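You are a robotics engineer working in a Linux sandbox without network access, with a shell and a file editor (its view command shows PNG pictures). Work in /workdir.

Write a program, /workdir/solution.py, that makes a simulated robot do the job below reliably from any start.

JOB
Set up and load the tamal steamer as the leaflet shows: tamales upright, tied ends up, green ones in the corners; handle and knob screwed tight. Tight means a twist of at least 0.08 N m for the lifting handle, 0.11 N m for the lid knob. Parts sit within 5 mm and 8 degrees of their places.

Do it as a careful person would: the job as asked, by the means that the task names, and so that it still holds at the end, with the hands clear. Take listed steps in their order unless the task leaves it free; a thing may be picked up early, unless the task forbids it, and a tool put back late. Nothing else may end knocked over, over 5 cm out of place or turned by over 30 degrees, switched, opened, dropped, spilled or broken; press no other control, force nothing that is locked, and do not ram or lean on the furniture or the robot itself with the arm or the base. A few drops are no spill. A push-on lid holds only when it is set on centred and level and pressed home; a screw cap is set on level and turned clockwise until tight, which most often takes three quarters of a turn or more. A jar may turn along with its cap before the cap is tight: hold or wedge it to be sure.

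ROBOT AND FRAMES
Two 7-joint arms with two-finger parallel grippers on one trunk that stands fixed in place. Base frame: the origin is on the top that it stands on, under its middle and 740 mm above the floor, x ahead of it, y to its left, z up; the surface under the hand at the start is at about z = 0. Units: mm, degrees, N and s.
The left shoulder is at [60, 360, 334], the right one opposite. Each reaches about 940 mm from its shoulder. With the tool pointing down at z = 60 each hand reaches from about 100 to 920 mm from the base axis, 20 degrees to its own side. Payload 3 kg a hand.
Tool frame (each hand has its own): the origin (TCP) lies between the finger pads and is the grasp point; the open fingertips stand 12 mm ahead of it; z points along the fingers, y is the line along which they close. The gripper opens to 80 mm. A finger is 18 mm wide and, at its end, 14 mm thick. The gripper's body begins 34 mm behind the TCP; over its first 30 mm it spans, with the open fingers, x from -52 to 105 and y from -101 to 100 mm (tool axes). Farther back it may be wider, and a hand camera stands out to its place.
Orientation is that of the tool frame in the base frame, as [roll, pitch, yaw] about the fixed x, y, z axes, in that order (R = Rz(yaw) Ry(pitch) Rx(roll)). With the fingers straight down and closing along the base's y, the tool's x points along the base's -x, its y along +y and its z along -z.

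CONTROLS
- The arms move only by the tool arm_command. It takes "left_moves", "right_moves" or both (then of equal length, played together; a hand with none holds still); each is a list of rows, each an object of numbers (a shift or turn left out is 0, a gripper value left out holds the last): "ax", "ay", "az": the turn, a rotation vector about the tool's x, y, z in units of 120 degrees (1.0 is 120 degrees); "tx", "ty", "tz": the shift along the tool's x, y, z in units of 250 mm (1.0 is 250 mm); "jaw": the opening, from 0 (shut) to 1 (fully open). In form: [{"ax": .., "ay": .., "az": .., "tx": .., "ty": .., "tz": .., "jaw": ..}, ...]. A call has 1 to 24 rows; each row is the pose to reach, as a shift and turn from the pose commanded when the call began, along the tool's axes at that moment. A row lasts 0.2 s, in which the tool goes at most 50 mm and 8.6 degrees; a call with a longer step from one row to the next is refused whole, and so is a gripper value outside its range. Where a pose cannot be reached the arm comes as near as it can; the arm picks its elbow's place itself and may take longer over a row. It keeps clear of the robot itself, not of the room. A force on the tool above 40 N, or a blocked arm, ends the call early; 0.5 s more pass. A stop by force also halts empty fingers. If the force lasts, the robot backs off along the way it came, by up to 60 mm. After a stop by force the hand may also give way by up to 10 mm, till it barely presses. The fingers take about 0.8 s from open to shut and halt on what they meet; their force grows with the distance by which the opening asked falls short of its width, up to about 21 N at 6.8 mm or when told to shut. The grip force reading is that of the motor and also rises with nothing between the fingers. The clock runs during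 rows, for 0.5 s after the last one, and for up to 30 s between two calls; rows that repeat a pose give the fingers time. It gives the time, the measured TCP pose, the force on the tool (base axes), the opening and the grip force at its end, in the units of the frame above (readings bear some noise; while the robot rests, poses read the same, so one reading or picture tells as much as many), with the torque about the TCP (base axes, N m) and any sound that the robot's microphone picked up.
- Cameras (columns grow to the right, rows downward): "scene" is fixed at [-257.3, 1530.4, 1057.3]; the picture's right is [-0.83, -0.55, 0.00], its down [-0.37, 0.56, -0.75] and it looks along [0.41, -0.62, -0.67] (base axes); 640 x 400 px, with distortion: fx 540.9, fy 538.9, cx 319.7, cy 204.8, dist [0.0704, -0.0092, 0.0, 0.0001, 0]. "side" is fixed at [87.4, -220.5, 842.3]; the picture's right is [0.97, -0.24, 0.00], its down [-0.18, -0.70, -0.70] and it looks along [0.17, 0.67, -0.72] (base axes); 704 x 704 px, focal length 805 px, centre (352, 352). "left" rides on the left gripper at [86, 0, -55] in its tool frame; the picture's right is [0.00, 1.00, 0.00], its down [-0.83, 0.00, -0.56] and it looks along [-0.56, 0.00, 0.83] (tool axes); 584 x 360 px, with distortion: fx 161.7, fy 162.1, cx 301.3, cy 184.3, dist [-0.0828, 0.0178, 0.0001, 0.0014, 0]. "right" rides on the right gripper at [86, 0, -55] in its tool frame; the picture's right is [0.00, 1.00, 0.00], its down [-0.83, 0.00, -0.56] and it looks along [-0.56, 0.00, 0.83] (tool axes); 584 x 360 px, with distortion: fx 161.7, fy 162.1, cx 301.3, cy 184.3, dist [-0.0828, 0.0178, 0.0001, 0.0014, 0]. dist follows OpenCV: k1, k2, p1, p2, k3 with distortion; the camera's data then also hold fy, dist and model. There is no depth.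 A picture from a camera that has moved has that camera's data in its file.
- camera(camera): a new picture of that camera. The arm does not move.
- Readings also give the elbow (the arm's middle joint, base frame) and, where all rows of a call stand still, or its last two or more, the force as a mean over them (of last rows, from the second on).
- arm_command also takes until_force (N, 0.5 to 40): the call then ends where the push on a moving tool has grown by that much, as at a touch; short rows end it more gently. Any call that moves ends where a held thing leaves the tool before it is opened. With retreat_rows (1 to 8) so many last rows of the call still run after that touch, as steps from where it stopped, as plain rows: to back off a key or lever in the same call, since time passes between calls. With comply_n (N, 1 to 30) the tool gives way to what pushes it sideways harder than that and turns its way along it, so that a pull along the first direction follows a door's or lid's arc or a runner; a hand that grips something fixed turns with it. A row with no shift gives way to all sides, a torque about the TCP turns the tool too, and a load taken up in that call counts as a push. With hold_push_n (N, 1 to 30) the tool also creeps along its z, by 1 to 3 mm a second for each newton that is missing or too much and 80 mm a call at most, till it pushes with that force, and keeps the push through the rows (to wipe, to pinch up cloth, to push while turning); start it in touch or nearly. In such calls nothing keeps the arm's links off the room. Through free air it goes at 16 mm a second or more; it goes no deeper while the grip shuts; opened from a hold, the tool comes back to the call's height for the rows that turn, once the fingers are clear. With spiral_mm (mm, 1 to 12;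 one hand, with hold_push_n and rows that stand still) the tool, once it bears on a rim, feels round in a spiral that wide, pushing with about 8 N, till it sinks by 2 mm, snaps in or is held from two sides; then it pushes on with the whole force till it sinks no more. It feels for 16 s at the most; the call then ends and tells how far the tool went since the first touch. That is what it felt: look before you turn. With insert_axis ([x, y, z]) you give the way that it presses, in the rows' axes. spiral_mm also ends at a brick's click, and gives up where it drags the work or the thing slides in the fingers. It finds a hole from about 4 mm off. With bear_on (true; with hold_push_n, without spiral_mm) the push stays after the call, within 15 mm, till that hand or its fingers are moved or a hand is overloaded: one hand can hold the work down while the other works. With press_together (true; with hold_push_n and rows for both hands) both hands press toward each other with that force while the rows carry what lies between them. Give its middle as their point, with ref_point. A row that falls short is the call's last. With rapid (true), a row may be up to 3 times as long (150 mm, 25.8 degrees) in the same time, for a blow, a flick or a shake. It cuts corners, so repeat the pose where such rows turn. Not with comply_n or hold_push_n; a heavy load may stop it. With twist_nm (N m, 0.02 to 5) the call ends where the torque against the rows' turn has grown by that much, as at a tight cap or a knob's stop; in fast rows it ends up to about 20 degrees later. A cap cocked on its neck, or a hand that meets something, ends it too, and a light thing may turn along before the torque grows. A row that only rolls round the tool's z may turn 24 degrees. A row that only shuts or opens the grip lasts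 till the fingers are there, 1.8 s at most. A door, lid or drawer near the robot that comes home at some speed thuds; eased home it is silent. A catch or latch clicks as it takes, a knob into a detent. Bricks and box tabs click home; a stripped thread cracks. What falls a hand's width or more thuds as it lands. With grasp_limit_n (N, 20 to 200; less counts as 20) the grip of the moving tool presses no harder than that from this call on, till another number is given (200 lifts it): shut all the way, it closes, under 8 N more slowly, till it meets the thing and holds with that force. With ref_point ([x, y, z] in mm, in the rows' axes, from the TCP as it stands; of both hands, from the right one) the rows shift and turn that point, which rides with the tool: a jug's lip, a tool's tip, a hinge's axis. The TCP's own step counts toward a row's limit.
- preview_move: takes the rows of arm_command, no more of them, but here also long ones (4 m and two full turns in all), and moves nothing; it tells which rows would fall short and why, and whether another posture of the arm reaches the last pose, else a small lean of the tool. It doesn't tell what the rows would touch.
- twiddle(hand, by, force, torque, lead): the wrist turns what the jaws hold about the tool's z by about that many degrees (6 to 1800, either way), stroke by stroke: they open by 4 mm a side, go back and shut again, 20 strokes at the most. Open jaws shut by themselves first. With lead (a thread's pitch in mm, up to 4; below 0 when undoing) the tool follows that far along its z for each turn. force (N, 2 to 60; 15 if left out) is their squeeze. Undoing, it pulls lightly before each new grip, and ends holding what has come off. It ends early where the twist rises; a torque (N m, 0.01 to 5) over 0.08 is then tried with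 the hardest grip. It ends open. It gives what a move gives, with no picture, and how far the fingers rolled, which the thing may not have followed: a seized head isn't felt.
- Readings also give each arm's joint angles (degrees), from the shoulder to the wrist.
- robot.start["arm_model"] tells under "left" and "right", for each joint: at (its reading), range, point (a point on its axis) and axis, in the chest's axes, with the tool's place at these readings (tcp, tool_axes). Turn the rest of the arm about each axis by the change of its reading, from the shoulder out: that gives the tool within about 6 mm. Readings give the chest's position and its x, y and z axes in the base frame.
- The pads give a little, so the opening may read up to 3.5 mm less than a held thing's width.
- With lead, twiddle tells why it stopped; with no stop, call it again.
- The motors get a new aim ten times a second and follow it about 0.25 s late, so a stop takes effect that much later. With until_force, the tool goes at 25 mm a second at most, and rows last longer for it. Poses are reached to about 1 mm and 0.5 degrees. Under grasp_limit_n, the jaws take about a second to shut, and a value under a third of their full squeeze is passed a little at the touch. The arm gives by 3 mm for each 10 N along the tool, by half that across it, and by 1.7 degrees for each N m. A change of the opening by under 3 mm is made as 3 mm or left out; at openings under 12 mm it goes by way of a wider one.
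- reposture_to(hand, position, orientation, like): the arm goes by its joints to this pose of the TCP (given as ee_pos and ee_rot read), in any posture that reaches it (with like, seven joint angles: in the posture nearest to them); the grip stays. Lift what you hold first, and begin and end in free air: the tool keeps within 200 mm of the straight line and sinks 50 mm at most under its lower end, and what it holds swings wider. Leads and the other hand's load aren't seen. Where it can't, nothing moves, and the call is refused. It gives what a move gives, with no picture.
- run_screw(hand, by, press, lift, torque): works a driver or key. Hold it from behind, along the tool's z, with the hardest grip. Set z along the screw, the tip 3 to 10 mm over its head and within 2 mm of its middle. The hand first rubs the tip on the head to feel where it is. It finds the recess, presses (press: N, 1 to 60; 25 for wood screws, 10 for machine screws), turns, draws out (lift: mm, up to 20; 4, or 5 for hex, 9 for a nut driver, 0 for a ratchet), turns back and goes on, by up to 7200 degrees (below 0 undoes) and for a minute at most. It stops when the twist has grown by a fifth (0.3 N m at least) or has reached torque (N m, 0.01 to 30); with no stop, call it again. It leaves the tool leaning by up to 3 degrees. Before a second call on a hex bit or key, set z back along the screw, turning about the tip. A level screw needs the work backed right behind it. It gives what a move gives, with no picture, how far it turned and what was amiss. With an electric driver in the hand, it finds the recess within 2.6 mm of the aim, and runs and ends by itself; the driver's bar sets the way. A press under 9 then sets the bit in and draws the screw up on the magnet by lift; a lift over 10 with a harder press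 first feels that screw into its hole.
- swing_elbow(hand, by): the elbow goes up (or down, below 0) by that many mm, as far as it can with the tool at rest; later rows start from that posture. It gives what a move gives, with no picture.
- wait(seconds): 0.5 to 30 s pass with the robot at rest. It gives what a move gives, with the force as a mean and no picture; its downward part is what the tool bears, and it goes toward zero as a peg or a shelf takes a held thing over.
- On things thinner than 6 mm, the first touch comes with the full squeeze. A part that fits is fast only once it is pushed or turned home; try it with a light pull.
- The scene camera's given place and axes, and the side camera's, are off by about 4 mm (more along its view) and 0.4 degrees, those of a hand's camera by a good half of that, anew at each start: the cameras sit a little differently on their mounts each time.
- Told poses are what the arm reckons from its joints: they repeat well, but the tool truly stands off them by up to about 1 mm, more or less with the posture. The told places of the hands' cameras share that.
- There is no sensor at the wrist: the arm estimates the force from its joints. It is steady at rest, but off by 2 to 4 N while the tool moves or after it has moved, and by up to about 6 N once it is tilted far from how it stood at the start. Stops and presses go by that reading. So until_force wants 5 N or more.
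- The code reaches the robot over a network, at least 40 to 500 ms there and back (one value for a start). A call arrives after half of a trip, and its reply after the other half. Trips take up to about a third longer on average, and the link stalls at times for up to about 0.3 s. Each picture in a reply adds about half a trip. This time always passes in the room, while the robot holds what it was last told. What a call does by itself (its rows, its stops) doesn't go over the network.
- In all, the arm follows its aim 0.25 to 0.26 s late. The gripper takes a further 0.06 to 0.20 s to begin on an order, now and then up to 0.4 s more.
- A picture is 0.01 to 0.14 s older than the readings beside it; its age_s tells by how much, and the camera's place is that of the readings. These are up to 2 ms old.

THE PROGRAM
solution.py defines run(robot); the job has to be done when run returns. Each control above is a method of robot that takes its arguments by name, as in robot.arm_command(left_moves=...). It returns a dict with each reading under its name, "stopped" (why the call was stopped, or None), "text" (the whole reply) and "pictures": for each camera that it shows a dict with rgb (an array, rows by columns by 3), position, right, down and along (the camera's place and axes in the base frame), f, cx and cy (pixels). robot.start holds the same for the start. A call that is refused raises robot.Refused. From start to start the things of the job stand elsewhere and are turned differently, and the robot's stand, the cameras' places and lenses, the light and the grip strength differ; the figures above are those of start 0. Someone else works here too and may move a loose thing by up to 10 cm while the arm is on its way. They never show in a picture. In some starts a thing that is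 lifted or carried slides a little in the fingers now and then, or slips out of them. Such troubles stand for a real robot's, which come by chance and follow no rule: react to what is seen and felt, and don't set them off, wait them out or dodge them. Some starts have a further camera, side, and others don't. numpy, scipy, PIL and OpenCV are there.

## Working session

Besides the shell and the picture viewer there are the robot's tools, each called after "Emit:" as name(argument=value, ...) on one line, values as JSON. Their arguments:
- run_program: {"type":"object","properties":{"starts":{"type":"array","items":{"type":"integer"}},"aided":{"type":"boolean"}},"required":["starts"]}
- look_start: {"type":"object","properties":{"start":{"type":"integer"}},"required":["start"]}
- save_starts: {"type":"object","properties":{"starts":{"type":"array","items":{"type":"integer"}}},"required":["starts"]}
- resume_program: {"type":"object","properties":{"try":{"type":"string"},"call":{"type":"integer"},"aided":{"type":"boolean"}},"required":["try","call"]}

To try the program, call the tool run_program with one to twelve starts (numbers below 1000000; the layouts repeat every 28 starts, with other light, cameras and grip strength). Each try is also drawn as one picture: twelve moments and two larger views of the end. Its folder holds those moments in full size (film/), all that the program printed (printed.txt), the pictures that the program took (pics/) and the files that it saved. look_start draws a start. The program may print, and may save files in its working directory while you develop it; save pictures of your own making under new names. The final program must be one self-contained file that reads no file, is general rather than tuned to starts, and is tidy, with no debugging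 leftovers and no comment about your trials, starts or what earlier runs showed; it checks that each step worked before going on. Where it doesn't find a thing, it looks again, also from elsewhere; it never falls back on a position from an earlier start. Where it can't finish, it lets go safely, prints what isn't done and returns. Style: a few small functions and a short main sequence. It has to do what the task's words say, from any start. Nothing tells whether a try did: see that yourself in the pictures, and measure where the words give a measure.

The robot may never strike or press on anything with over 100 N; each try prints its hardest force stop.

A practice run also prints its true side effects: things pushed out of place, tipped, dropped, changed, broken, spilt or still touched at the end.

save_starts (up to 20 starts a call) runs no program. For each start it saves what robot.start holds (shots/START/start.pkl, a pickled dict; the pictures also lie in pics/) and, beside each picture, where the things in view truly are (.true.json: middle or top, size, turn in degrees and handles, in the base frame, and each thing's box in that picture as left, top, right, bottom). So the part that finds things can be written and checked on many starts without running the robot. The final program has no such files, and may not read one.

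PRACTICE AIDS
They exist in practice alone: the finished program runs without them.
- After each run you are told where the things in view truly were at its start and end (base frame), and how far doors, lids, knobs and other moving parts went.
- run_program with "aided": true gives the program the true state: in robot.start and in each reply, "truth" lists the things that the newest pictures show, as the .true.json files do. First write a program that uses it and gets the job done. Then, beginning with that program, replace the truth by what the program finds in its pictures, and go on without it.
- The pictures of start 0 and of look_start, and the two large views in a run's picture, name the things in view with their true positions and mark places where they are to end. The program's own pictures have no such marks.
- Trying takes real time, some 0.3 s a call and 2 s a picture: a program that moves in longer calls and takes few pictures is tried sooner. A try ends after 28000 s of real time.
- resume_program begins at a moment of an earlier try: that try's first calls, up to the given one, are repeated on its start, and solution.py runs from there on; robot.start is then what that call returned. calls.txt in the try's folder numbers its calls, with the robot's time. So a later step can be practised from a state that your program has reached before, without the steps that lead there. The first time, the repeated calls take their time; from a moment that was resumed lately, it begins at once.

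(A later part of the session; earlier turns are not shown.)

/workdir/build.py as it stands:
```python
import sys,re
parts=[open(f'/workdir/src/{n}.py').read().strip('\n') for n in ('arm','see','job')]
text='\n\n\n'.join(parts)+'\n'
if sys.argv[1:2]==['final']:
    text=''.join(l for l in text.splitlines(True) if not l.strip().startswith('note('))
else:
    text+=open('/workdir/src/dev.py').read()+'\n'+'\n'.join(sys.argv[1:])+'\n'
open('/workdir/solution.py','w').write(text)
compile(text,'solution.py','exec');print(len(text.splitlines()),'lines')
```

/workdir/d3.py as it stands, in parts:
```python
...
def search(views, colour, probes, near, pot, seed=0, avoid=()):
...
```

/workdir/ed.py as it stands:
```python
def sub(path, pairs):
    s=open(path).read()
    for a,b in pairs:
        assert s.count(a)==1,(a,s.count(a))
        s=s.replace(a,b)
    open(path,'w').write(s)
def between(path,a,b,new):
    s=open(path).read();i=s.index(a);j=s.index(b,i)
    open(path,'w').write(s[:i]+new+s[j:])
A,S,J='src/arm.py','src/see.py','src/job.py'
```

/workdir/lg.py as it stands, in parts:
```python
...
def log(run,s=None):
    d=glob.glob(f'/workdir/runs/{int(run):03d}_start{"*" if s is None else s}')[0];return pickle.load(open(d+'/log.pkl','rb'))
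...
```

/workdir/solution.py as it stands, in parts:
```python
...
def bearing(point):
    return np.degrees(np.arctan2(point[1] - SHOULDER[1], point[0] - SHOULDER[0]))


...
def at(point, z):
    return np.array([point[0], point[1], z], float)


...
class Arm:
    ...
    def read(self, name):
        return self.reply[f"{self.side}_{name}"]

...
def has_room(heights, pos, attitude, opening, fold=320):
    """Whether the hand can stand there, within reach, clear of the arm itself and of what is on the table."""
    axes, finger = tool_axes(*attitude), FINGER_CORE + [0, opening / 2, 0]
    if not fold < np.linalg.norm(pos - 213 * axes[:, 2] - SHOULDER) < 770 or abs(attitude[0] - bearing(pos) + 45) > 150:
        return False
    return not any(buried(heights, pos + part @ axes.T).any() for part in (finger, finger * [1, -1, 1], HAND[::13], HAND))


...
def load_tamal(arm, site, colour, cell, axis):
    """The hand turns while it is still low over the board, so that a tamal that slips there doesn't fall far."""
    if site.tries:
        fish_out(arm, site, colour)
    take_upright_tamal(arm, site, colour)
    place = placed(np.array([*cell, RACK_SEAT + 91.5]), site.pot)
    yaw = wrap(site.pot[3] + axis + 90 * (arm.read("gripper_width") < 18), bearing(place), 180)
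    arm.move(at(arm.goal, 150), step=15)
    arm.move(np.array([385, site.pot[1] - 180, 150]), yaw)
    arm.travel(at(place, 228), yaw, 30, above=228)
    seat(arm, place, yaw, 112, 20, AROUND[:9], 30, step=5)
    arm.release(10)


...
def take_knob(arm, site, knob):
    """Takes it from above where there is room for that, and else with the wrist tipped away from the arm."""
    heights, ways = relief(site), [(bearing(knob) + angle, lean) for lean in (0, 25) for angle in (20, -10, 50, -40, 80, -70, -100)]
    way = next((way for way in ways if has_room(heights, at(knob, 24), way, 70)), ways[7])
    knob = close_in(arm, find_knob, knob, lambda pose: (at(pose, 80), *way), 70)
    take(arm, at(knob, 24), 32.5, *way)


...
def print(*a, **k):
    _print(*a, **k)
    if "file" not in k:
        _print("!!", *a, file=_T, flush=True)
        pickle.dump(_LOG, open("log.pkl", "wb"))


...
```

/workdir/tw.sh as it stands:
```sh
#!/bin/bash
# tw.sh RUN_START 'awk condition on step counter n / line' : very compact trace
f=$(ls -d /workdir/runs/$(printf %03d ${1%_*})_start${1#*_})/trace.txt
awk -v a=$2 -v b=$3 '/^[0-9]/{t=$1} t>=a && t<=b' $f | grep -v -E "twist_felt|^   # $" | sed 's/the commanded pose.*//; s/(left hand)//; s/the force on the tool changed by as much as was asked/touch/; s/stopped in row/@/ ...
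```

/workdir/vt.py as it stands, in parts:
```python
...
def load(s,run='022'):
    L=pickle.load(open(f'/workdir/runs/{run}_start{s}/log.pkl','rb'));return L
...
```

View /workdir/runs/083_start159/film.png

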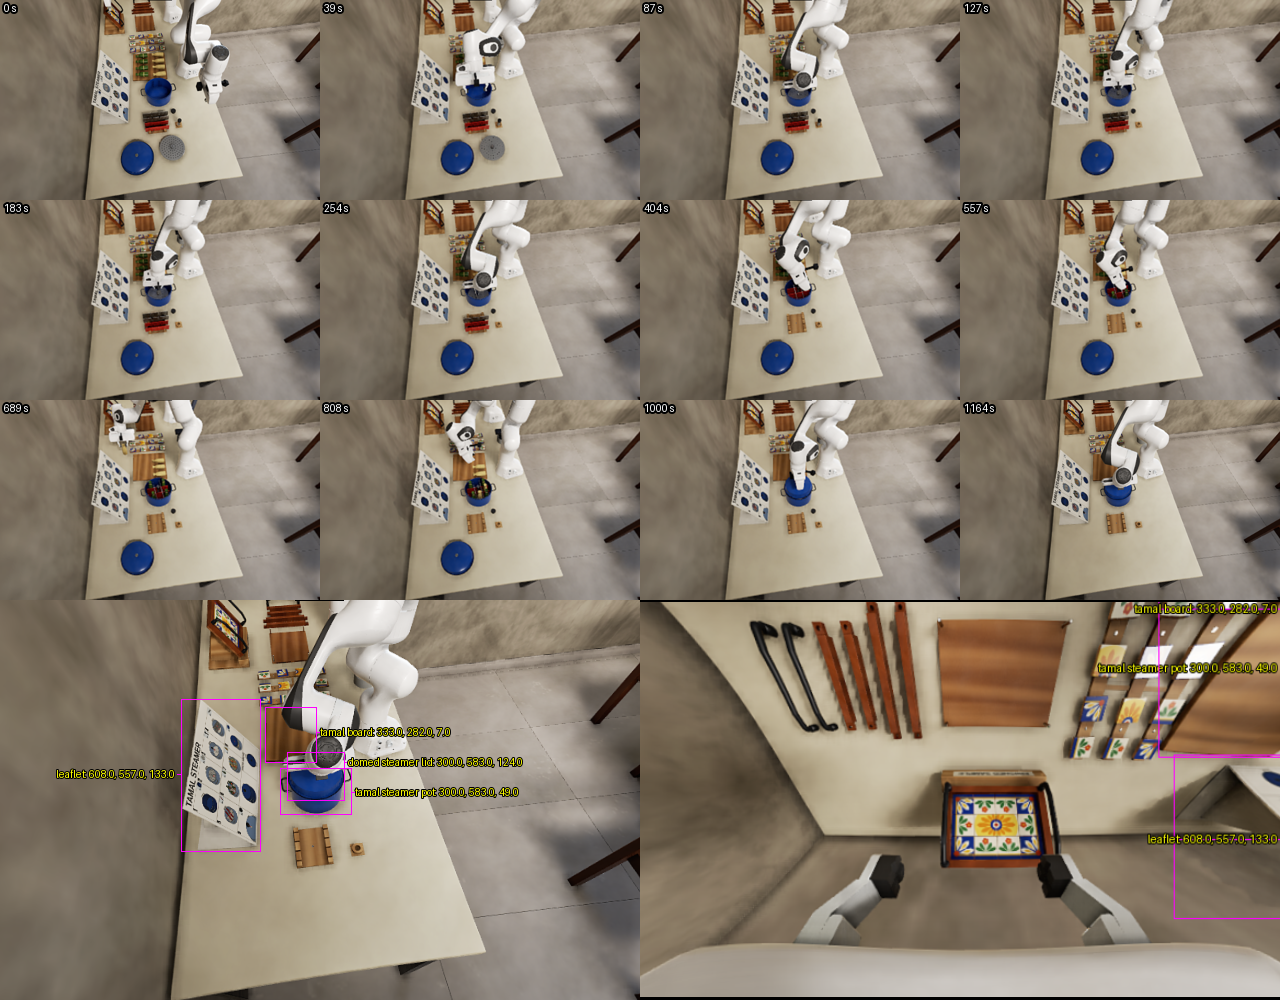

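```bash
cd /workdir; Q=1 W=170 ./tw.sh 83_154 1105 1260 | grep -v "look " | head -70; grep -h "# close" runs/08[0-3]_*/trace.txt | wc -l; for d in runs/075_start* runs/083_start* runs/070_start* runs/068_start*; do awk '/^== the knob/{f=1} f&&/# close/{print FILENAME, $0; getline; getline; print "      ", substr($0,1,90); exit}' $d/trace.txt; done | paste - - | cut -c6-190
```

```text
1112 l travel n5 315,576,176.2 y0 l34 F 0,1,-1.2 w 79.6 0.1 q -14,-4,-18,147,-20,68,-19
1114 l travel n3 275,662,176.3 y0 l34 F 0,2,-0.6 w 79.6 0.1 q -20,-1,-25,144,-26,65,-27
1116 l travel n3 181,684,175.7 y0 l34 F 1,1,-1.2 w 79.6 0.0 q -27,-8,-31,152,-37,62,-31
1119 l travel n6 274,491,175.9 y0 l34 F 1,2,0.5 w 79.6 0.0 q -10,-16,-13,160,-17,69,-11
1121 l travel n3 206,576,169.8 y0 l34 F 0,1,0.6 w 79.6 0.1 q -21,-18,-22,163,-32,66,-20
1122 l travel n1 206,576,146.4 y0 l34 F 0,1,0.1 w 79.6 0.0 q -21,-14,-23,164,-32,60,-19
   # stray [130, 576, 22, -19, -0, 6] 0.51 5
1130 l travel n2 205,577,210.2 y0 l34 F 1,0,-0.1 w 79.6 0.0 q -20,-26,-23,162,-31,74,-21
1134 l travel n13 130,577,210.0 y92 l25 F 1,1,-0.8 w 69.6 0.0 q -48,-37,-32,167,-11,70,27
1135 l travel n4 130,576,80.3 y92 l25 F 0,1,0.0 w 69.6 0.0 q -35,-6,-43,170,3,39,12
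   # close [129, 577, 0, 0]
1137 l jaws n1 130,576,80.3 y92 l25 F 0,1,-0.3 w 52.6 0.1 q -35,-6,-43,170,3,38,12
1138 l travel n1 128,577,46.3 y92 l25 F -1,0,-0.1 w 52.6 0.0 q -30,6,-41,168,24,33,-3
1140 l lower n5 129,578,23.3 y92 l25 F 0,0,-0.4 w 52.6 0.2 q -33,14,-34,166,36,31,-12
1141 l jaws n1 128,577,23.4 y92 l25 F 0,0,-0.9 w 32.2 41.4 q -33,14,-34,166,36,32,-12
1143 l travel n5 129,577,210.0 y92 l25 F 0,1,-1.2 w 32.2 42.1 q -44,-38,-37,166,-13,71,30
1146 l travel n10 188,936,209.6 y97 l25 F 2,1,-1.7 w 32.2 42.8 q -47,36,-41,92,27,86,2
1148 l travel n5 187,937,49.2 y97 l25 F 1,1,-0.4 w 32.2 42.0 q -52,50,-34,93,34,72,-2
1150 l lower n9 187,936,23.5 y97 l25 F 0,0,0.6 w 32.2 41.9 q -52,53,-32,92,35,71,-3
1151 l jaws n1 188,936,23.6 y97 l25 F 0,0,0.8 w 48.2 0.0 q -52,53,-32,92,35,71,-3
1153 l travel n4 188,936,80.7 y98 l-0 F 0,1,-1.1 w 70.2 0.2 q -38,38,-40,116,38,40,-5
   # close [189, 935, 0, 0]
1154 l jaws n1 188,936,80.4 y98 l0 F 0,1,-1.2 w 52.2 0.0 q -38,38,-40,116,38,40,-5
1155 l travel n1 189,936,45.9 y98 l0 F 0,1,-0.9 w 52.2 0.0 q -40,42,-37,114,42,37,-6
1157 l lower n5 188,935,24.1 y98 l0 F 1,1,-0.9 w 52.2 0.0 q -42,45,-34,113,43,36,-8
1159 l jaws n1 189,936,23.6 y97 l-0 F 1,1,-1.3 w 32.2 41.4 q -42,45,-34,114,44,35,-8
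1160 l travel n5 189,935,209.8 y97 l-0 F -0,1,-1.6 w 32.2 42.1 q -29,24,-51,117,24,50,4
1163 l travel n11 305,533,209.5 y125 l-0 F 0,2,-0.5 w 32.2 42.1 q -14,-37,-26,171,-22,45,106
1164 l travel n1 304,534,194.8 y125 l-0 F 0,0,-0.1 w 32.2 41.8 q -14,-34,-27,172,-23,42,106
1166 l lower n7 305,534,182.3 y125 l0 F 0,0,-0.2 w 32.2 42.5 q -14,-31,-28,172,-22,38,105
1167 l thread_on n1 305,534,187.5 y125 l0 F 0,0,-1.5 w 32.2 41.6 q -14,-32,-28,172,-22,40,105
1168 l travel n1 309,538,187.2 y125 l0 F 0,0,-1.4 w 32.2 42.1 q -13,-31,-28,171,-22,40,105
1171 l lower n9 310,539,174.5 y125 l0 F 0,1,-0.1 w 32.2 42.2 q -14,-28,-28,171,-22,36,105 @ 9 : touch; 
1172 l lower n2 310,538,174.8 y126 l-0 F -0,1,0.2 w 32.2 41.8 q -14,-28,-28,171,-22,36,105 @ 2 : touch; 
1173 l travel n1 310,538,174.7 y125 l-0 F 0,1,-0.7 w 42.2 0.2 q -13,-28,-28,171,-22,36,105
1174 l jaws n1 310,538,174.7 y125 l-0 F 0,1,-0.7 w 32.2 41.7 q -13,-28,-28,171,-22,36,105
1178 l stroke n15 310,539,174.0 y-100 l0 F -3,4,10.7 w 32.2 41.7 q 16,-45,-64,168,-54,51,-98
1179 l stroke n1 310,538,174.0 y-100 l-0 F -1,0,3.4 w 32.2 42.3 q 16,-45,-64,168,-54,51,-98
1180 l jaws n1 310,538,172.7 y-100 l-0 F 0,1,0.3 w 42.2 0.1 q 16,-45,-64,168,-54,51,-98
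   # stroke None 0.0 [310, 538, 172] -99.8
1186 l stroke n24 309,538,174.2 y75 l0 F 0,1,-1.6 w 42.2 0.0 q -10,-29,-32,171,-26,37,57
1188 l stroke n7 310,538,174.7 y126 l-0 F -0,1,-0.5 w 42.2 0.0 q -19,-27,-21,171,-16,35,101
1189 l travel n1 310,538,210.3 y126 l-0 F 0,0,-1.1 w 42.2 0.1 q -19,-34,-20,170,-16,44,102
1191 l travel n7 313,566,236.6 y90 l34 F 1,1,-1.0 w 80.0 0.2 q 5,-25,-55,150,4,70,45
   # pot None
   # knob [310, 537, 149, 0]
== tightening the knob {}
1193 l travel n7 311,537,210.4 y126 l-0 F 1,1,-0.6 w 50.0 0.1 q -20,-34,-19,170,-16,44,102
1194 l travel n1 311,537,174.0 y125 l-0 F 0,2,-1.0 w 50.0 0.1 q -19,-27,-20,172,-16,35,101
1195 l jaws n1 310,537,173.5 y125 l-0 F -0,2,-1.1 w 32.2 41.6 q -19,-27,-20,172,-16,35,101
1199 l stroke<genexpr> n15 311,539,172.3 y-100 l0 F -0,6,12.7 w 32.2 41.4 q 12,-40,-60,168,-50,46,-101
1200 l stroke<genexpr> n1 310,538,172.1 y-100 l0 F -0,5,0.9 w 32.2 41.7 q 12,-40,-59,168,-50,47,-101
1202 l jaws n1 310,538,172.1 y-100 l0 F 1,2,-1.1 w 42.2 0.1 q 12,-40,-60,168,-50,47,-101
   # stroke None 0.0 [310, 538, 172] -99.7
1207 l stroke<genexpr> n24 310,537,171.8 y75 l0 F 0,1,-0.7 w 42.2 0.1 q -15,-27,-25,171,-20,35,53
1209 l stroke<genexpr> n7 310,536,172.6 y125 l-0 F -0,1,-1.4 w 42.2 0.0 q -24,-26,-14,172,-11,34,97
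1211 l jaws n1 310,537,172.7 y125 l-0 F 0,1,-1.3 w 32.2 42.1 q -24,-26,-14,172,-11,34,97
1215 l stroke<genexpr> n15 310,537,172.1 y-100 l0 F -2,3,13.2 w 32.2 42.0 q 9,-37,-55,169,-46,44,-104
1216 l stroke<genexpr> n1 310,537,172.1 y-100 l0 F -0,4,2.3 w 32.2 42.0 q 9,-37,-55,169,-46,44,-104
1218 l jaws n1 310,537,172.0 y-100 l0 F 0,1,-0.8 w 42.2 0.0 q 8,-37,-55,169,-45,44,-104
   # stroke None 0.0 [310, 537, 172] -99.6
1223 l stroke<genexpr> n24 311,537,172.1 y80 l0 F 1,1,-0.3 w 42.2 0.1 q -21,-26,-18,172,-14,34,54
1225 l stroke<genexpr> n6 310,537,172.6 y125 l0 F -0,1,-0.6 w 42.2 0.0 q -28,-26,-10,172,-7,34,95
1227 l jaws n1 310,537,172.5 y125 l0 F -0,1,-0.8 w 32.2 42.2 q -28,-26,-10,172,-7,34,95
1232 l stroke<genexpr> n15 311,538,171.7 y-100 l-0 F -3,-0,11.7 w 32.2 42.0 q 6,-35,-52,169,-42,42,-106
1233 l stroke<genexpr> n1 311,538,171.8 y-100 l-0 F -1,1,3.0 w 32.2 41.9 q 6,-35,-52,169,-42,42,-106
1234 l jaws n1 311,538,171.7 y-100 l-0 F 0,1,-0.2 w 42.2 0.0 q 6,-35,-52,169,-42,42,-106
   # stroke None 0.0 [311, 538, 171] -99.7
1240 l stroke<genexpr> n24 310,537,172.4 y75 l-0 F 0,0,-0.5 w 42.2 0.0 q -22,-26,-16,172,-13,34,48
1242 l stroke<genexpr> n7 310,537,173.0 y125 l0 F 0,1,-0.4 w 42.2 0.1 q -31,-26,-5,172,-4,34,93
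735
075_start136/trace.txt    # close [136.8, 648.19, 0.0, 0.0]	       1178 l travel<take n1 136.1,647.5,46.0 y95 l25 F 2.3,-1.0,0.5 T -0.15 w 53.0 0.0 q -46,13,
075_start137/trace.txt    # close [116.32, 671.35, 0.0, 0.0]	       967 l travel<take n1 116.4,671.7,45.6 y100 l0 F 2.3,0.5,0.8 T -0.08 w 52.1 0.1 q -64,10,-8
075_start138/trace.txt    # close [105.24, 643.69, 0.0, 0.0]	       1211 l travel<take n1 105.5,644.1,46.1 y101 l25 F 1.8,-1.0,2.0 T -0.11 w 51.9 0.0 q -48,12
075_start139/trace.txt    # close [107.66, 605.19, 0.0, 0.0]	       1361 l travel<take n1 107.4,605.7,45.6 y99 l25 F -0.5,-1.7,-3.9 T 0.17 w 53.0 0.1 q -35,10
075_start140/trace.txt    # close [146.14, 647.11, 0.0, 0.0]	       949 l travel<take n1 146.0,647.3,46.5 y93 l25 F -1.1,0.1,0.8 T -0.13 w 52.1 0.1 q -39,14,-
075_start141/trace.txt    # close [166.81, 705.4, 0.0, 0.0]	       1009 l travel<take n1 166.7,705.5,46.2 y93 l-0 F 1.0,-1.5,1.4 T -0.02 w 52.9 0.1 q -56,13,
075_start142/trace.txt    # close [104.88, 609.4, 0.0, 0.0]	       1440 l travel<take n1 104.8,610.4,45.6 y130 l25 F -0.8,-1.1,0.2 T 0.27 w 52.7 0.0 q -40,9,
075_start144/trace.txt    # close [97.28, 635.24, 0.0, 0.0]	       1018 l travel<take n1 97.5,635.3,45.8 y102 l25 F -2.8,0.9,0.8 T 0.32 w 52.4 0.0 q -35,14,-
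075_start146/trace.txt    # close [173.95, 691.62, 0.0, 0.0]	       952 l travel<take n1 173.4,691.9,46.6 y91 l0 F 0.3,1.0,0.8 T -0.04 w 52.1 0.0 q -52,12,-13
083_start148/trace.txt    # close [130.36, 607.1, 0.0, 0.0]	       1313 l travel<take n1 130.3,607.0,45.9 y94 l25 F -1.5,-0.3,1.5 T 0.43 w 52.7 0.0 q -46,8,-
083_start149/trace.txt    # close [162.06, 619.48, 0.0, 0.0]	       1283 l travel<take n1 161.9,619.3,45.9 y118 l25 F -0.6,0.3,1.2 T -0.06 w 52.1 0.0 q -36,10
083_start150/trace.txt    # close [127.36, 649.36, 0.0, 0.0]	       1200 l travel<take n1 126.7,649.2,45.9 y97 l25 F 1.7,1.4,-1.1 T -0.01 w 52.8 0.0 q -45,13,
083_start151/trace.txt    # close [124.82, 698.17, 0.0, 0.0]	       998 l travel<take n1 124.9,698.7,45.8 y99 l-0 F 0.5,2.2,0.1 T -0.07 w 52.0 0.1 q -46,13,-2
083_start152/trace.txt    # close [107.66, 619.35, 0.0, 0.0]	       1200 l travel<take n1 107.5,620.3,46.2 y99 l25 F 0.4,-0.9,2.1 T 0.0 w 52.9 0.0 q -51,9,-28
083_start153/trace.txt    # close [103.26, 600.44, 0.0, 0.0]	       2113 l travel<take n1 103.7,600.3,45.8 y130 l25 F 1.3,-0.9,0.7 T -0.03 w 52.8 0.1 q -51,6,
083_start154/trace.txt    # close [129.66, 578.17, 0.0, 0.0]	       1024 l travel<take n1 130.9,577.9,59.7 y92 l25 F 0.7,1.2,-0.8 T -0.06 w 52.6 0.1 q -32,1,-
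083_start155/trace.txt    # close [162.25, 621.4, 0.0, 0.0]	       991 l travel<take n1 161.9,622.2,45.5 y89 l25 F -1.3,-0.2,1.3 T -0.01 w 52.8 0.0 q -55,10,
083_start156/trace.txt    # close [95.19, 621.04, 0.0, 0.0]	       1019 l travel<take n1 95.0,621.1,46.5 y102 l25 F 0.1,-1.1,-1.8 T 0.06 w 52.2 0.1 q -52,9,-
083_start157/trace.txt    # close [136.02, 662.43, 0.0, 0.0]	       1166 l travel<take n1 136.2,662.5,45.7 y96 l-0 F 0.8,1.0,0.7 T -0.26 w 52.0 0.0 q -66,9,-5
083_start158/trace.txt    # close [130.82, 643.68, 0.0, 0.0]	       1149 l travel<take n1 131.0,643.8,45.3 y96 l25 F 0.9,2.0,-1.7 T 0.07 w 52.8 0.1 q -47,12,-
083_start159/trace.txt    # close [215.09, 731.75, 0.0, 0.0]	       1027 l travel<take n1 214.7,732.2,46.7 y-32 l-0 F 0.9,-1.1,0.5 T 0.12 w 52.0 0.1 q -42,17,
070_start124/trace.txt    # close [107.7, 621.86, 0.0, 0.0]	       1003 l travel<take n1 107.4,621.5,45.8 y100 l25 F 0.7,-3.0,-0.1 T 0.12 w 52.5 0.1 q -48,10
070_start125/trace.txt    # close [103.59, 599.19, 0.0, 0.0]	       1030 l travel<take n1 102.8,599.7,46.0 y100 l25 F 0.4,0.6,-1.0 T 0.25 w 52.8 0.0 q -44,7,-
070_start126/trace.txt    # close [127.93, 578.39, 0.0, 0.0]	       1114 l travel<take n1 128.0,578.1,46.0 y93 l25 F -1.6,0.8,3.7 T -0.04 w 53.0 0.0 q -52,5,-
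070_start127/trace.txt    # close [162.35, 622.43, 0.0, 0.0]	       1048 l travel<take n1 161.9,622.5,45.8 y88 l25 F -1.1,0.7,-0.7 T 0.01 w 52.9 0.0 q -43,11,
070_start128/trace.txt    # close [96.17, 621.67, 0.0, 0.0]	       1073 l travel<take n1 95.9,621.0,46.4 y102 l25 F 0.9,1.2,0.2 T -0.03 w 52.1 0.1 q -52,9,-3
070_start129/trace.txt    # close [135.62, 662.45, 0.0, 0.0]	       1262 l travel<take n1 135.2,662.6,45.8 y96 l0 F -0.1,0.2,-0.8 T 0.14 w 52.0 0.0 q -62,9,-7
070_start130/trace.txt    # close [130.53, 643.41, 0.0, 0.0]	       1134 l travel<take n1 130.0,643.1,46.0 y96 l25 F 1.8,0.1,-1.6 T -0.14 w 52.0 0.1 q -55,11,
070_start131/trace.txt    # close [214.13, 733.18, 0.0, 0.0]	       989 l travel<take n1 214.7,732.7,45.9 y-32 l0 F 0.5,-0.5,0.0 T -0.09 w 52.1 0.1 q -47,17,-
070_start132/trace.txt    # close [180.81, 717.97, 0.0, 0.0]	       1057 l travel<take n1 181.2,717.5,46.0 y91 l-0 F -0.4,0.7,-0.6 T -0.17 w 52.5 0.2 q -44,15
070_start133/trace.txt    # close [100.94, 628.73, 0.0, 0.0]	       1008 l travel<take n1 100.7,628.6,45.4 y101 l25 F 0.1,2.1,-0.7 T 0.12 w 52.5 0.1 q -67,9,-
070_start134/trace.txt    # close [136.25, 684.13, 0.0, 0.0]	       1195 l travel<take n1 136.1,684.8,45.7 y-23 l0 F 1.2,-1.3,1.6 T 0.01 w 51.9 0.2 q -32,14,-
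068_start112/trace.txt    # close [146.16, 646.42, 0.0, 0.0]	       1208 l travel<take n1 145.0,646.3,46.4 y93 l25 F 0.2,0.4,-0.3 T 0.08 w 52.0 0.1 q -37,14,-
068_start113/trace.txt    # close [167.65, 706.6, 0.0, 0.0]	       973 l travel<take n1 167.8,706.6,46.1 y93 l-0 F 0.4,-0.4,0.3 T -0.13 w 52.9 0.0 q -52,13,-
068_start114/trace.txt    # close [105.17, 607.12, 0.0, 0.0]	       1034 l travel<take n1 104.8,607.4,46.1 y129 l25 F 2.0,1.3,-1.7 T -0.17 w 52.8 0.0 q -29,10
068_start115/trace.txt    # close [124.52, 695.65, 0.0, 0.0]	       1051 l travel<take n1 124.5,695.7,46.2 y99 l0 F -0.3,0.3,0.5 T 0.1 w 52.1 0.0 q -60,12,-13
068_start116/trace.txt    # close [98.01, 633.69, 0.0, 0.0]	       1137 l travel<take n1 98.2,633.6,45.9 y102 l25 F -0.3,0.9,-0.4 T -0.02 w 52.4 0.1 q -32,14
068_start117/trace.txt    # close [111.72, 663.7, 0.0, 0.0]	       1167 l travel<take n1 111.5,663.3,46.1 y100 l-0 F 0.0,1.8,-0.6 T -0.01 w 53.0 0.1 q -60,9,
068_start118/trace.txt    # close [175.53, 691.9, 0.0, 0.0]	       1601 l travel<take n1 175.4,691.7,45.7 y91 l0 F 2.4,0.5,-1.3 T -0.05 w 52.9 0.0 q -52,12,-
068_start119/trace.txt    # close [124.23, 639.79, 0.0, 0.0]	       7068 l travel<take n1 124.0,639.3,45.5 y97 l25 F -1.4,1.3,-1.5 T -0.03 w 52.1 0.0 q -40,13
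068_start120/trace.txt    # close [128.72, 608.93, 0.0, 0.0]	       1061 l travel<take n1 128.3,609.0,45.3 y95 l25 F 1.8,-2.2,-0.2 T 0.0 w 52.5 0.0 q -44,9,-3
068_start121/trace.txt    # close [162.97, 619.47, 0.0, 0.0]	       984 l travel<take n1 162.7,619.9,45.7 y118 l25 F -0.3,1.3,3.8 T -0.17 w 52.1 0.0 q -31,11,
068_start122/trace.txt    # close [124.97, 651.38, 0.0, 0.0]	       936 l travel<take n1 124.4,651.3,46.2 y97 l25 F 3.1,-0.5,1.0 T -0.04 w 52.0 0.1 q -41,14,-
```

```bash
cd /workdir; for d in runs/083_start*; do echo -n "$(basename $d) "; awk '/^== tightening the knob/{f=1} f&&/# stroke/{s=$0} f&&/# knob/{k=$0} /# felt/{l=$0} END{print s, "|", k, "|", l}' $d/trace.txt | sed 's/in row.*asked//; s/  */ /g' | cut -c1-220; done; cat lg.py
cat > /tmp/sheet.py <<'E'
import pickle,glob,cv2,numpy as np
tiles=[]
for d in sorted(glob.glob('/workdir/runs/083_start*')):
    L=pickle.load(open(d+'/log.pkl','rb'))
    row=[]
    tam=[e for e in L if e['step']=='a corn tamal'][-1]
    for e in (tam,L[-1]):
        im=cv2.imdecode(e['png'],1)[:,:,::-1]
        im=im[84:284,200:400].copy(); cv2.putText(im,d[-3:],(2,14),0,0.5,(255,255,255),1)
        row.append(im)
    tiles.append(np.hstack(row))
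cv2.imwrite('/workdir/v/a.png',np.vstack([np.hstack(tiles[i:i+3]) for i in range(0,12,3)]))
E
python3 /tmp/sheet.py
```

```text
083_start148  # stroke stopped ; the commanded pose is now the measured one 0.33 [371.2, 532.7, 170.0] -112.0 | # knob [372.91, 533.6, 149.0, 0.0] | # felt 90.0
083_start149  # stroke stopped ; the commanded pose is now the measured one 0.49 [370.3, 576.9, 172.1] -117.9 | # knob [369.42, 578.3, 149.0, 0.0] | # felt 90.3
083_start150  # stroke stopped ; the commanded pose is now the measured one 0.33 [312.8, 558.5, 167.7] -90.4 | # knob [314.4, 557.96, 149.0, 0.0] | # felt 89.6
083_start151  # stroke stopped ; the commanded pose is now the measured one 0.48 [353.7, 568.2, 168.9] -42.9 | # knob [354.62, 568.42, 149.0, 0.0] | # felt 90.2
083_start152  # stroke stopped ; the commanded pose is now the measured one 0.37 [363.1, 569.1, 167.7] -100.2 | # knob [364.1, 568.87, 149.0, 0.0] | # felt 89.9
083_start153  # stroke stopped ; the commanded pose is now the measured one 0.48 [299.7, 569.7, 170.6] -100.0 | # knob [299.57, 571.33, 149.0, 0.0] | # felt 90.1
083_start154  # stroke stopped ; the commanded pose is now the measured one 0.3 [311.1, 538.0, 170.3] -107.4 | # knob [311.84, 538.05, 149.0, 0.0] | # felt 89.9
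083_start155  # stroke stopped ; the commanded pose is now the measured one 0.45 [352.5, 546.2, 170.2] -104.1 | # knob [352.25, 547.21, 149.0, 0.0] | # felt 90.0
083_start156  # stroke stopped ; the commanded pose is now the measured one 0.38 [341.6, 547.2, 167.0] -106.1 | # knob [342.01, 547.58, 149.0, 0.0] | # felt 90.4
083_start157  # stroke stopped ; the commanded pose is now the measured one 0.33 [340.3, 528.7, 168.2] -109.3 | # knob [341.83, 529.21, 149.0, 0.0] | # felt 90.0
083_start158  # stroke stopped ; the commanded pose is now the measured one 0.33 [307.8, 558.4, 170.1] 63.1 | # knob [309.04, 558.3, 149.0, 0.0] | # felt 90.2
083_start159  # stroke stopped ; the commanded pose is now the measured one 0.36 [301.9, 582.5, 168.5] -41.6 | # knob [301.35, 582.44, 149.0, 0.0] | # felt 89.8
import pickle,glob,numpy as np,cv2,sys
exec(open('/workdir/src/arm.py').read());exec(open('/workdir/src/see.py').read())
note=print
exec(open('/workdir/src/job.py').read())
from mont import mont
np.set_printoptions(suppress=True,precision=2,linewidth=200)
def log(run,s=None):
    d=glob.glob(f'/workdir/runs/{int(run):03d}_start{"*" if s is None else s}')[0];return pickle.load(open(d+'/log.pkl','rb'))
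def V(e):
    p=dict(e['pic']);p['rgb']=cv2.imdecode(e['png'],1)
    return View(p,(np.array(e['pos'],float),turn('xyz',e['rot'])),e['width'],e['mount'],e['table'])
def img(v,scale=1.5): return cv2.resize(np.ascontiguousarray(v.picture['rgb'][:,:,::-1]),None,fx=scale,fy=scale,interpolation=cv2.INTER_CUBIC)
def tr(e,n): return sorted([t for t in e['truth'] if n in t['name']],key=lambda t:t['centre'][1])
def rect(v,c,half,pitch):
    ch=[v.plan(np.float32(np.asarray(v.picture['rgb'])[:,:,k]),np.array(c,float),half,pitch)[0] for k in (2,1,0)]
    return np.uint8(np.clip(np.dstack(ch),0,255))
def draw(v,solids,pose,scale=3,pad=25,crop=True):
    im=img(v,scale);p,n=outline(v,solids,pose);px=v.project(placed(p,pose))
    for q in px[::2]: cv2.circle(im,tuple(np.int32(np.round((q+.5)*scale-.5))),1,(0,255,255),-1)
    if crop and len(px):
        lo=np.maximum(px.min(0)-pad,0)*scale;hi=(px.max(0)+pad)*scale
        im=im[int(lo[1]):int(hi[1]),int(lo[0]):int(hi[0])]
    return im
if __name__=='__main__':
    run,s=sys.argv[1].split('_');L=log(run,s);ks=[int(k) for k in sys.argv[2:]]
    mont([img(V(L[k]),1.5 if len(ks)<3 else 1) for k in ks],'v/a.png',1 if len(ks)<3 else 2)
```

View /workdir/v/a.png

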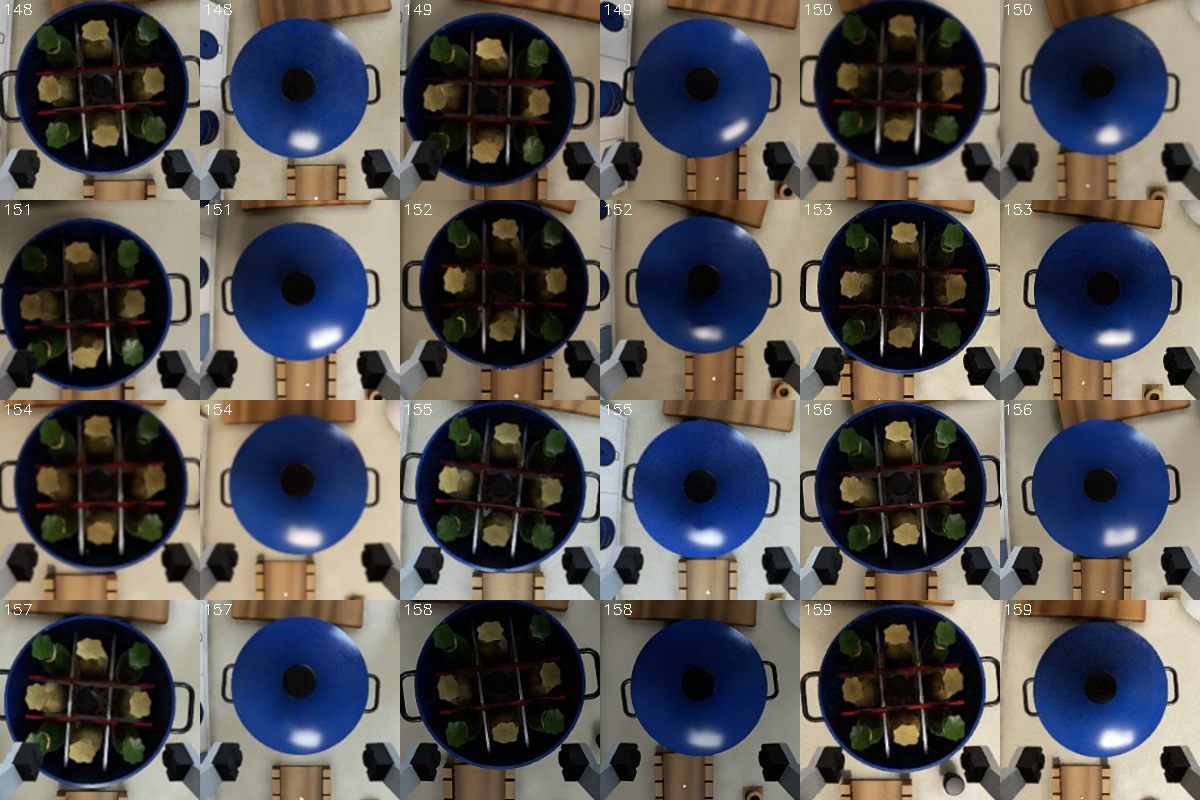

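```bash
cd /workdir; cat > /tmp/p.py <<'E'
from ed import *
sub(J,[('''    way = next((way for way in ways if has_room(heights, at(knob, 24), way, 70)), ways[7])
''','''    way = next((way for way in ways if has_room(heights, at(knob, 24), way, 70)), (bearing(knob) + 20, 25))
'''),
('''    """The hand turns while it is still low over the board, so that a tamal that slips there doesn't fall far."""
''','''    """The tamal is turned to suit its cell while it is still low over the board, and lifted only at the pot."""
''')])
E
PYTHONPATH=.:$PYTHONPATH python3 /tmp/p.py; python3 build.py final; python3 -m pyflakes solution.py 2>&1 | head; cat > lint.py <<'E'
import ast,builtins,re,collections
src=open('/workdir/solution.py').read();t=ast.parse(src)
loads=collections.Counter(n.id for n in ast.walk(t) if isinstance(n,ast.Name) and isinstance(n.ctx,ast.Load))
attrs=collections.Counter(n.attr for n in ast.walk(t) if isinstance(n,ast.Attribute) and isinstance(n.ctx,ast.Load))
top=set()
for n in t.body:
    if isinstance(n,(ast.FunctionDef,ast.ClassDef)): top.add(n.name)
    elif isinstance(n,(ast.Import,ast.ImportFrom)): top|={a.asname or a.name for a in n.names}
    elif isinstance(n,(ast.Assign,ast.AugAssign)): top|={m.id for m in ast.walk(n) if isinstance(m,ast.Name) and isinstance(m.ctx,ast.Store)}
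print('unused top',[n for n in top if not loads[n]])
for c in t.body:
    if isinstance(c,ast.ClassDef): print('unused methods',[f.name for f in c.body if isinstance(f,ast.FunctionDef) and not attrs[f.name]])
def check(f):
    st={m.id for m in ast.walk(f) if isinstance(m,ast.Name) and isinstance(m.ctx,ast.Store)}|{a.arg for m in ast.walk(f) if isinstance(m,ast.arguments) for a in m.args+m.kwonlyargs+[x for x in (m.vararg,m.kwarg) if x]}|{m.name for m in ast.walk(f) if isinstance(m,(ast.FunctionDef,ast.ExceptHandler)) and m.name}
    ld={m.id for m in ast.walk(f) if isinstance(m,ast.Name) and isinstance(m.ctx,ast.Load)}
    und=ld-st-top-set(dir(builtins)); un=st-ld-{f.name,'_','self'}
    if und or un: print(f.name,'undefined',und,'unused',un)
for n in t.body:
    for f in ([n] if isinstance(n,ast.FunctionDef) else [m for m in n.body if isinstance(m,ast.FunctionDef)] if isinstance(n,ast.ClassDef) else []): check(f)
print('stored attrs never read',{n.attr for n in ast.walk(t) if isinstance(n,ast.Attribute) and isinstance(n.ctx,ast.Store)}-set(attrs))
print('functions',sum(isinstance(n,ast.FunctionDef) for n in ast.walk(t)),'longest line',max(map(len,src.splitlines())))
print([l for l in src.splitlines() if re.search(r'\bopen\(|note|traceback|pickle|truth|start \d|trial|\.json',l)])
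E
python3 lint.py; grep -n '#' solution.py | cut -c1-170
```

```text
1603 lines
python3.13: No module named pyflakes
unused top ['run']
unused methods []
unused methods ['__init__']
unused methods ['__init__']
tamal_loaded undefined set() unused {'axis'}
stored attrs never read set()
functions 174 longest line 147
['    """Looks down on the pot, each try from another side, and notes where it stands now."""']
24:# Geometry. A pose is (x, y, z, yaw), with pitch and roll if need be; models are lists of convex solids, given by their corners.
87:# Motion
227:# Pictures
726:# The parts, in millimetres
766:# For a thing that may lie anyhow: edges and marks are points with the way across them; grips are a point, the axis to close
767:# along (on a turned part, across), the width and the slack in degrees; within `topple` degrees of upright it can be let go.
804:# Finding, fetching and fitting
945:# Things that fell
1135:# Rack, handle and dividers
1253:# Tamales
1255:# A way to grip is how far along the tamal the fingers close, the tool's yaw counted from the tamal's, and its lean.
1471:# Lid and knob
1558:# The sequence
```

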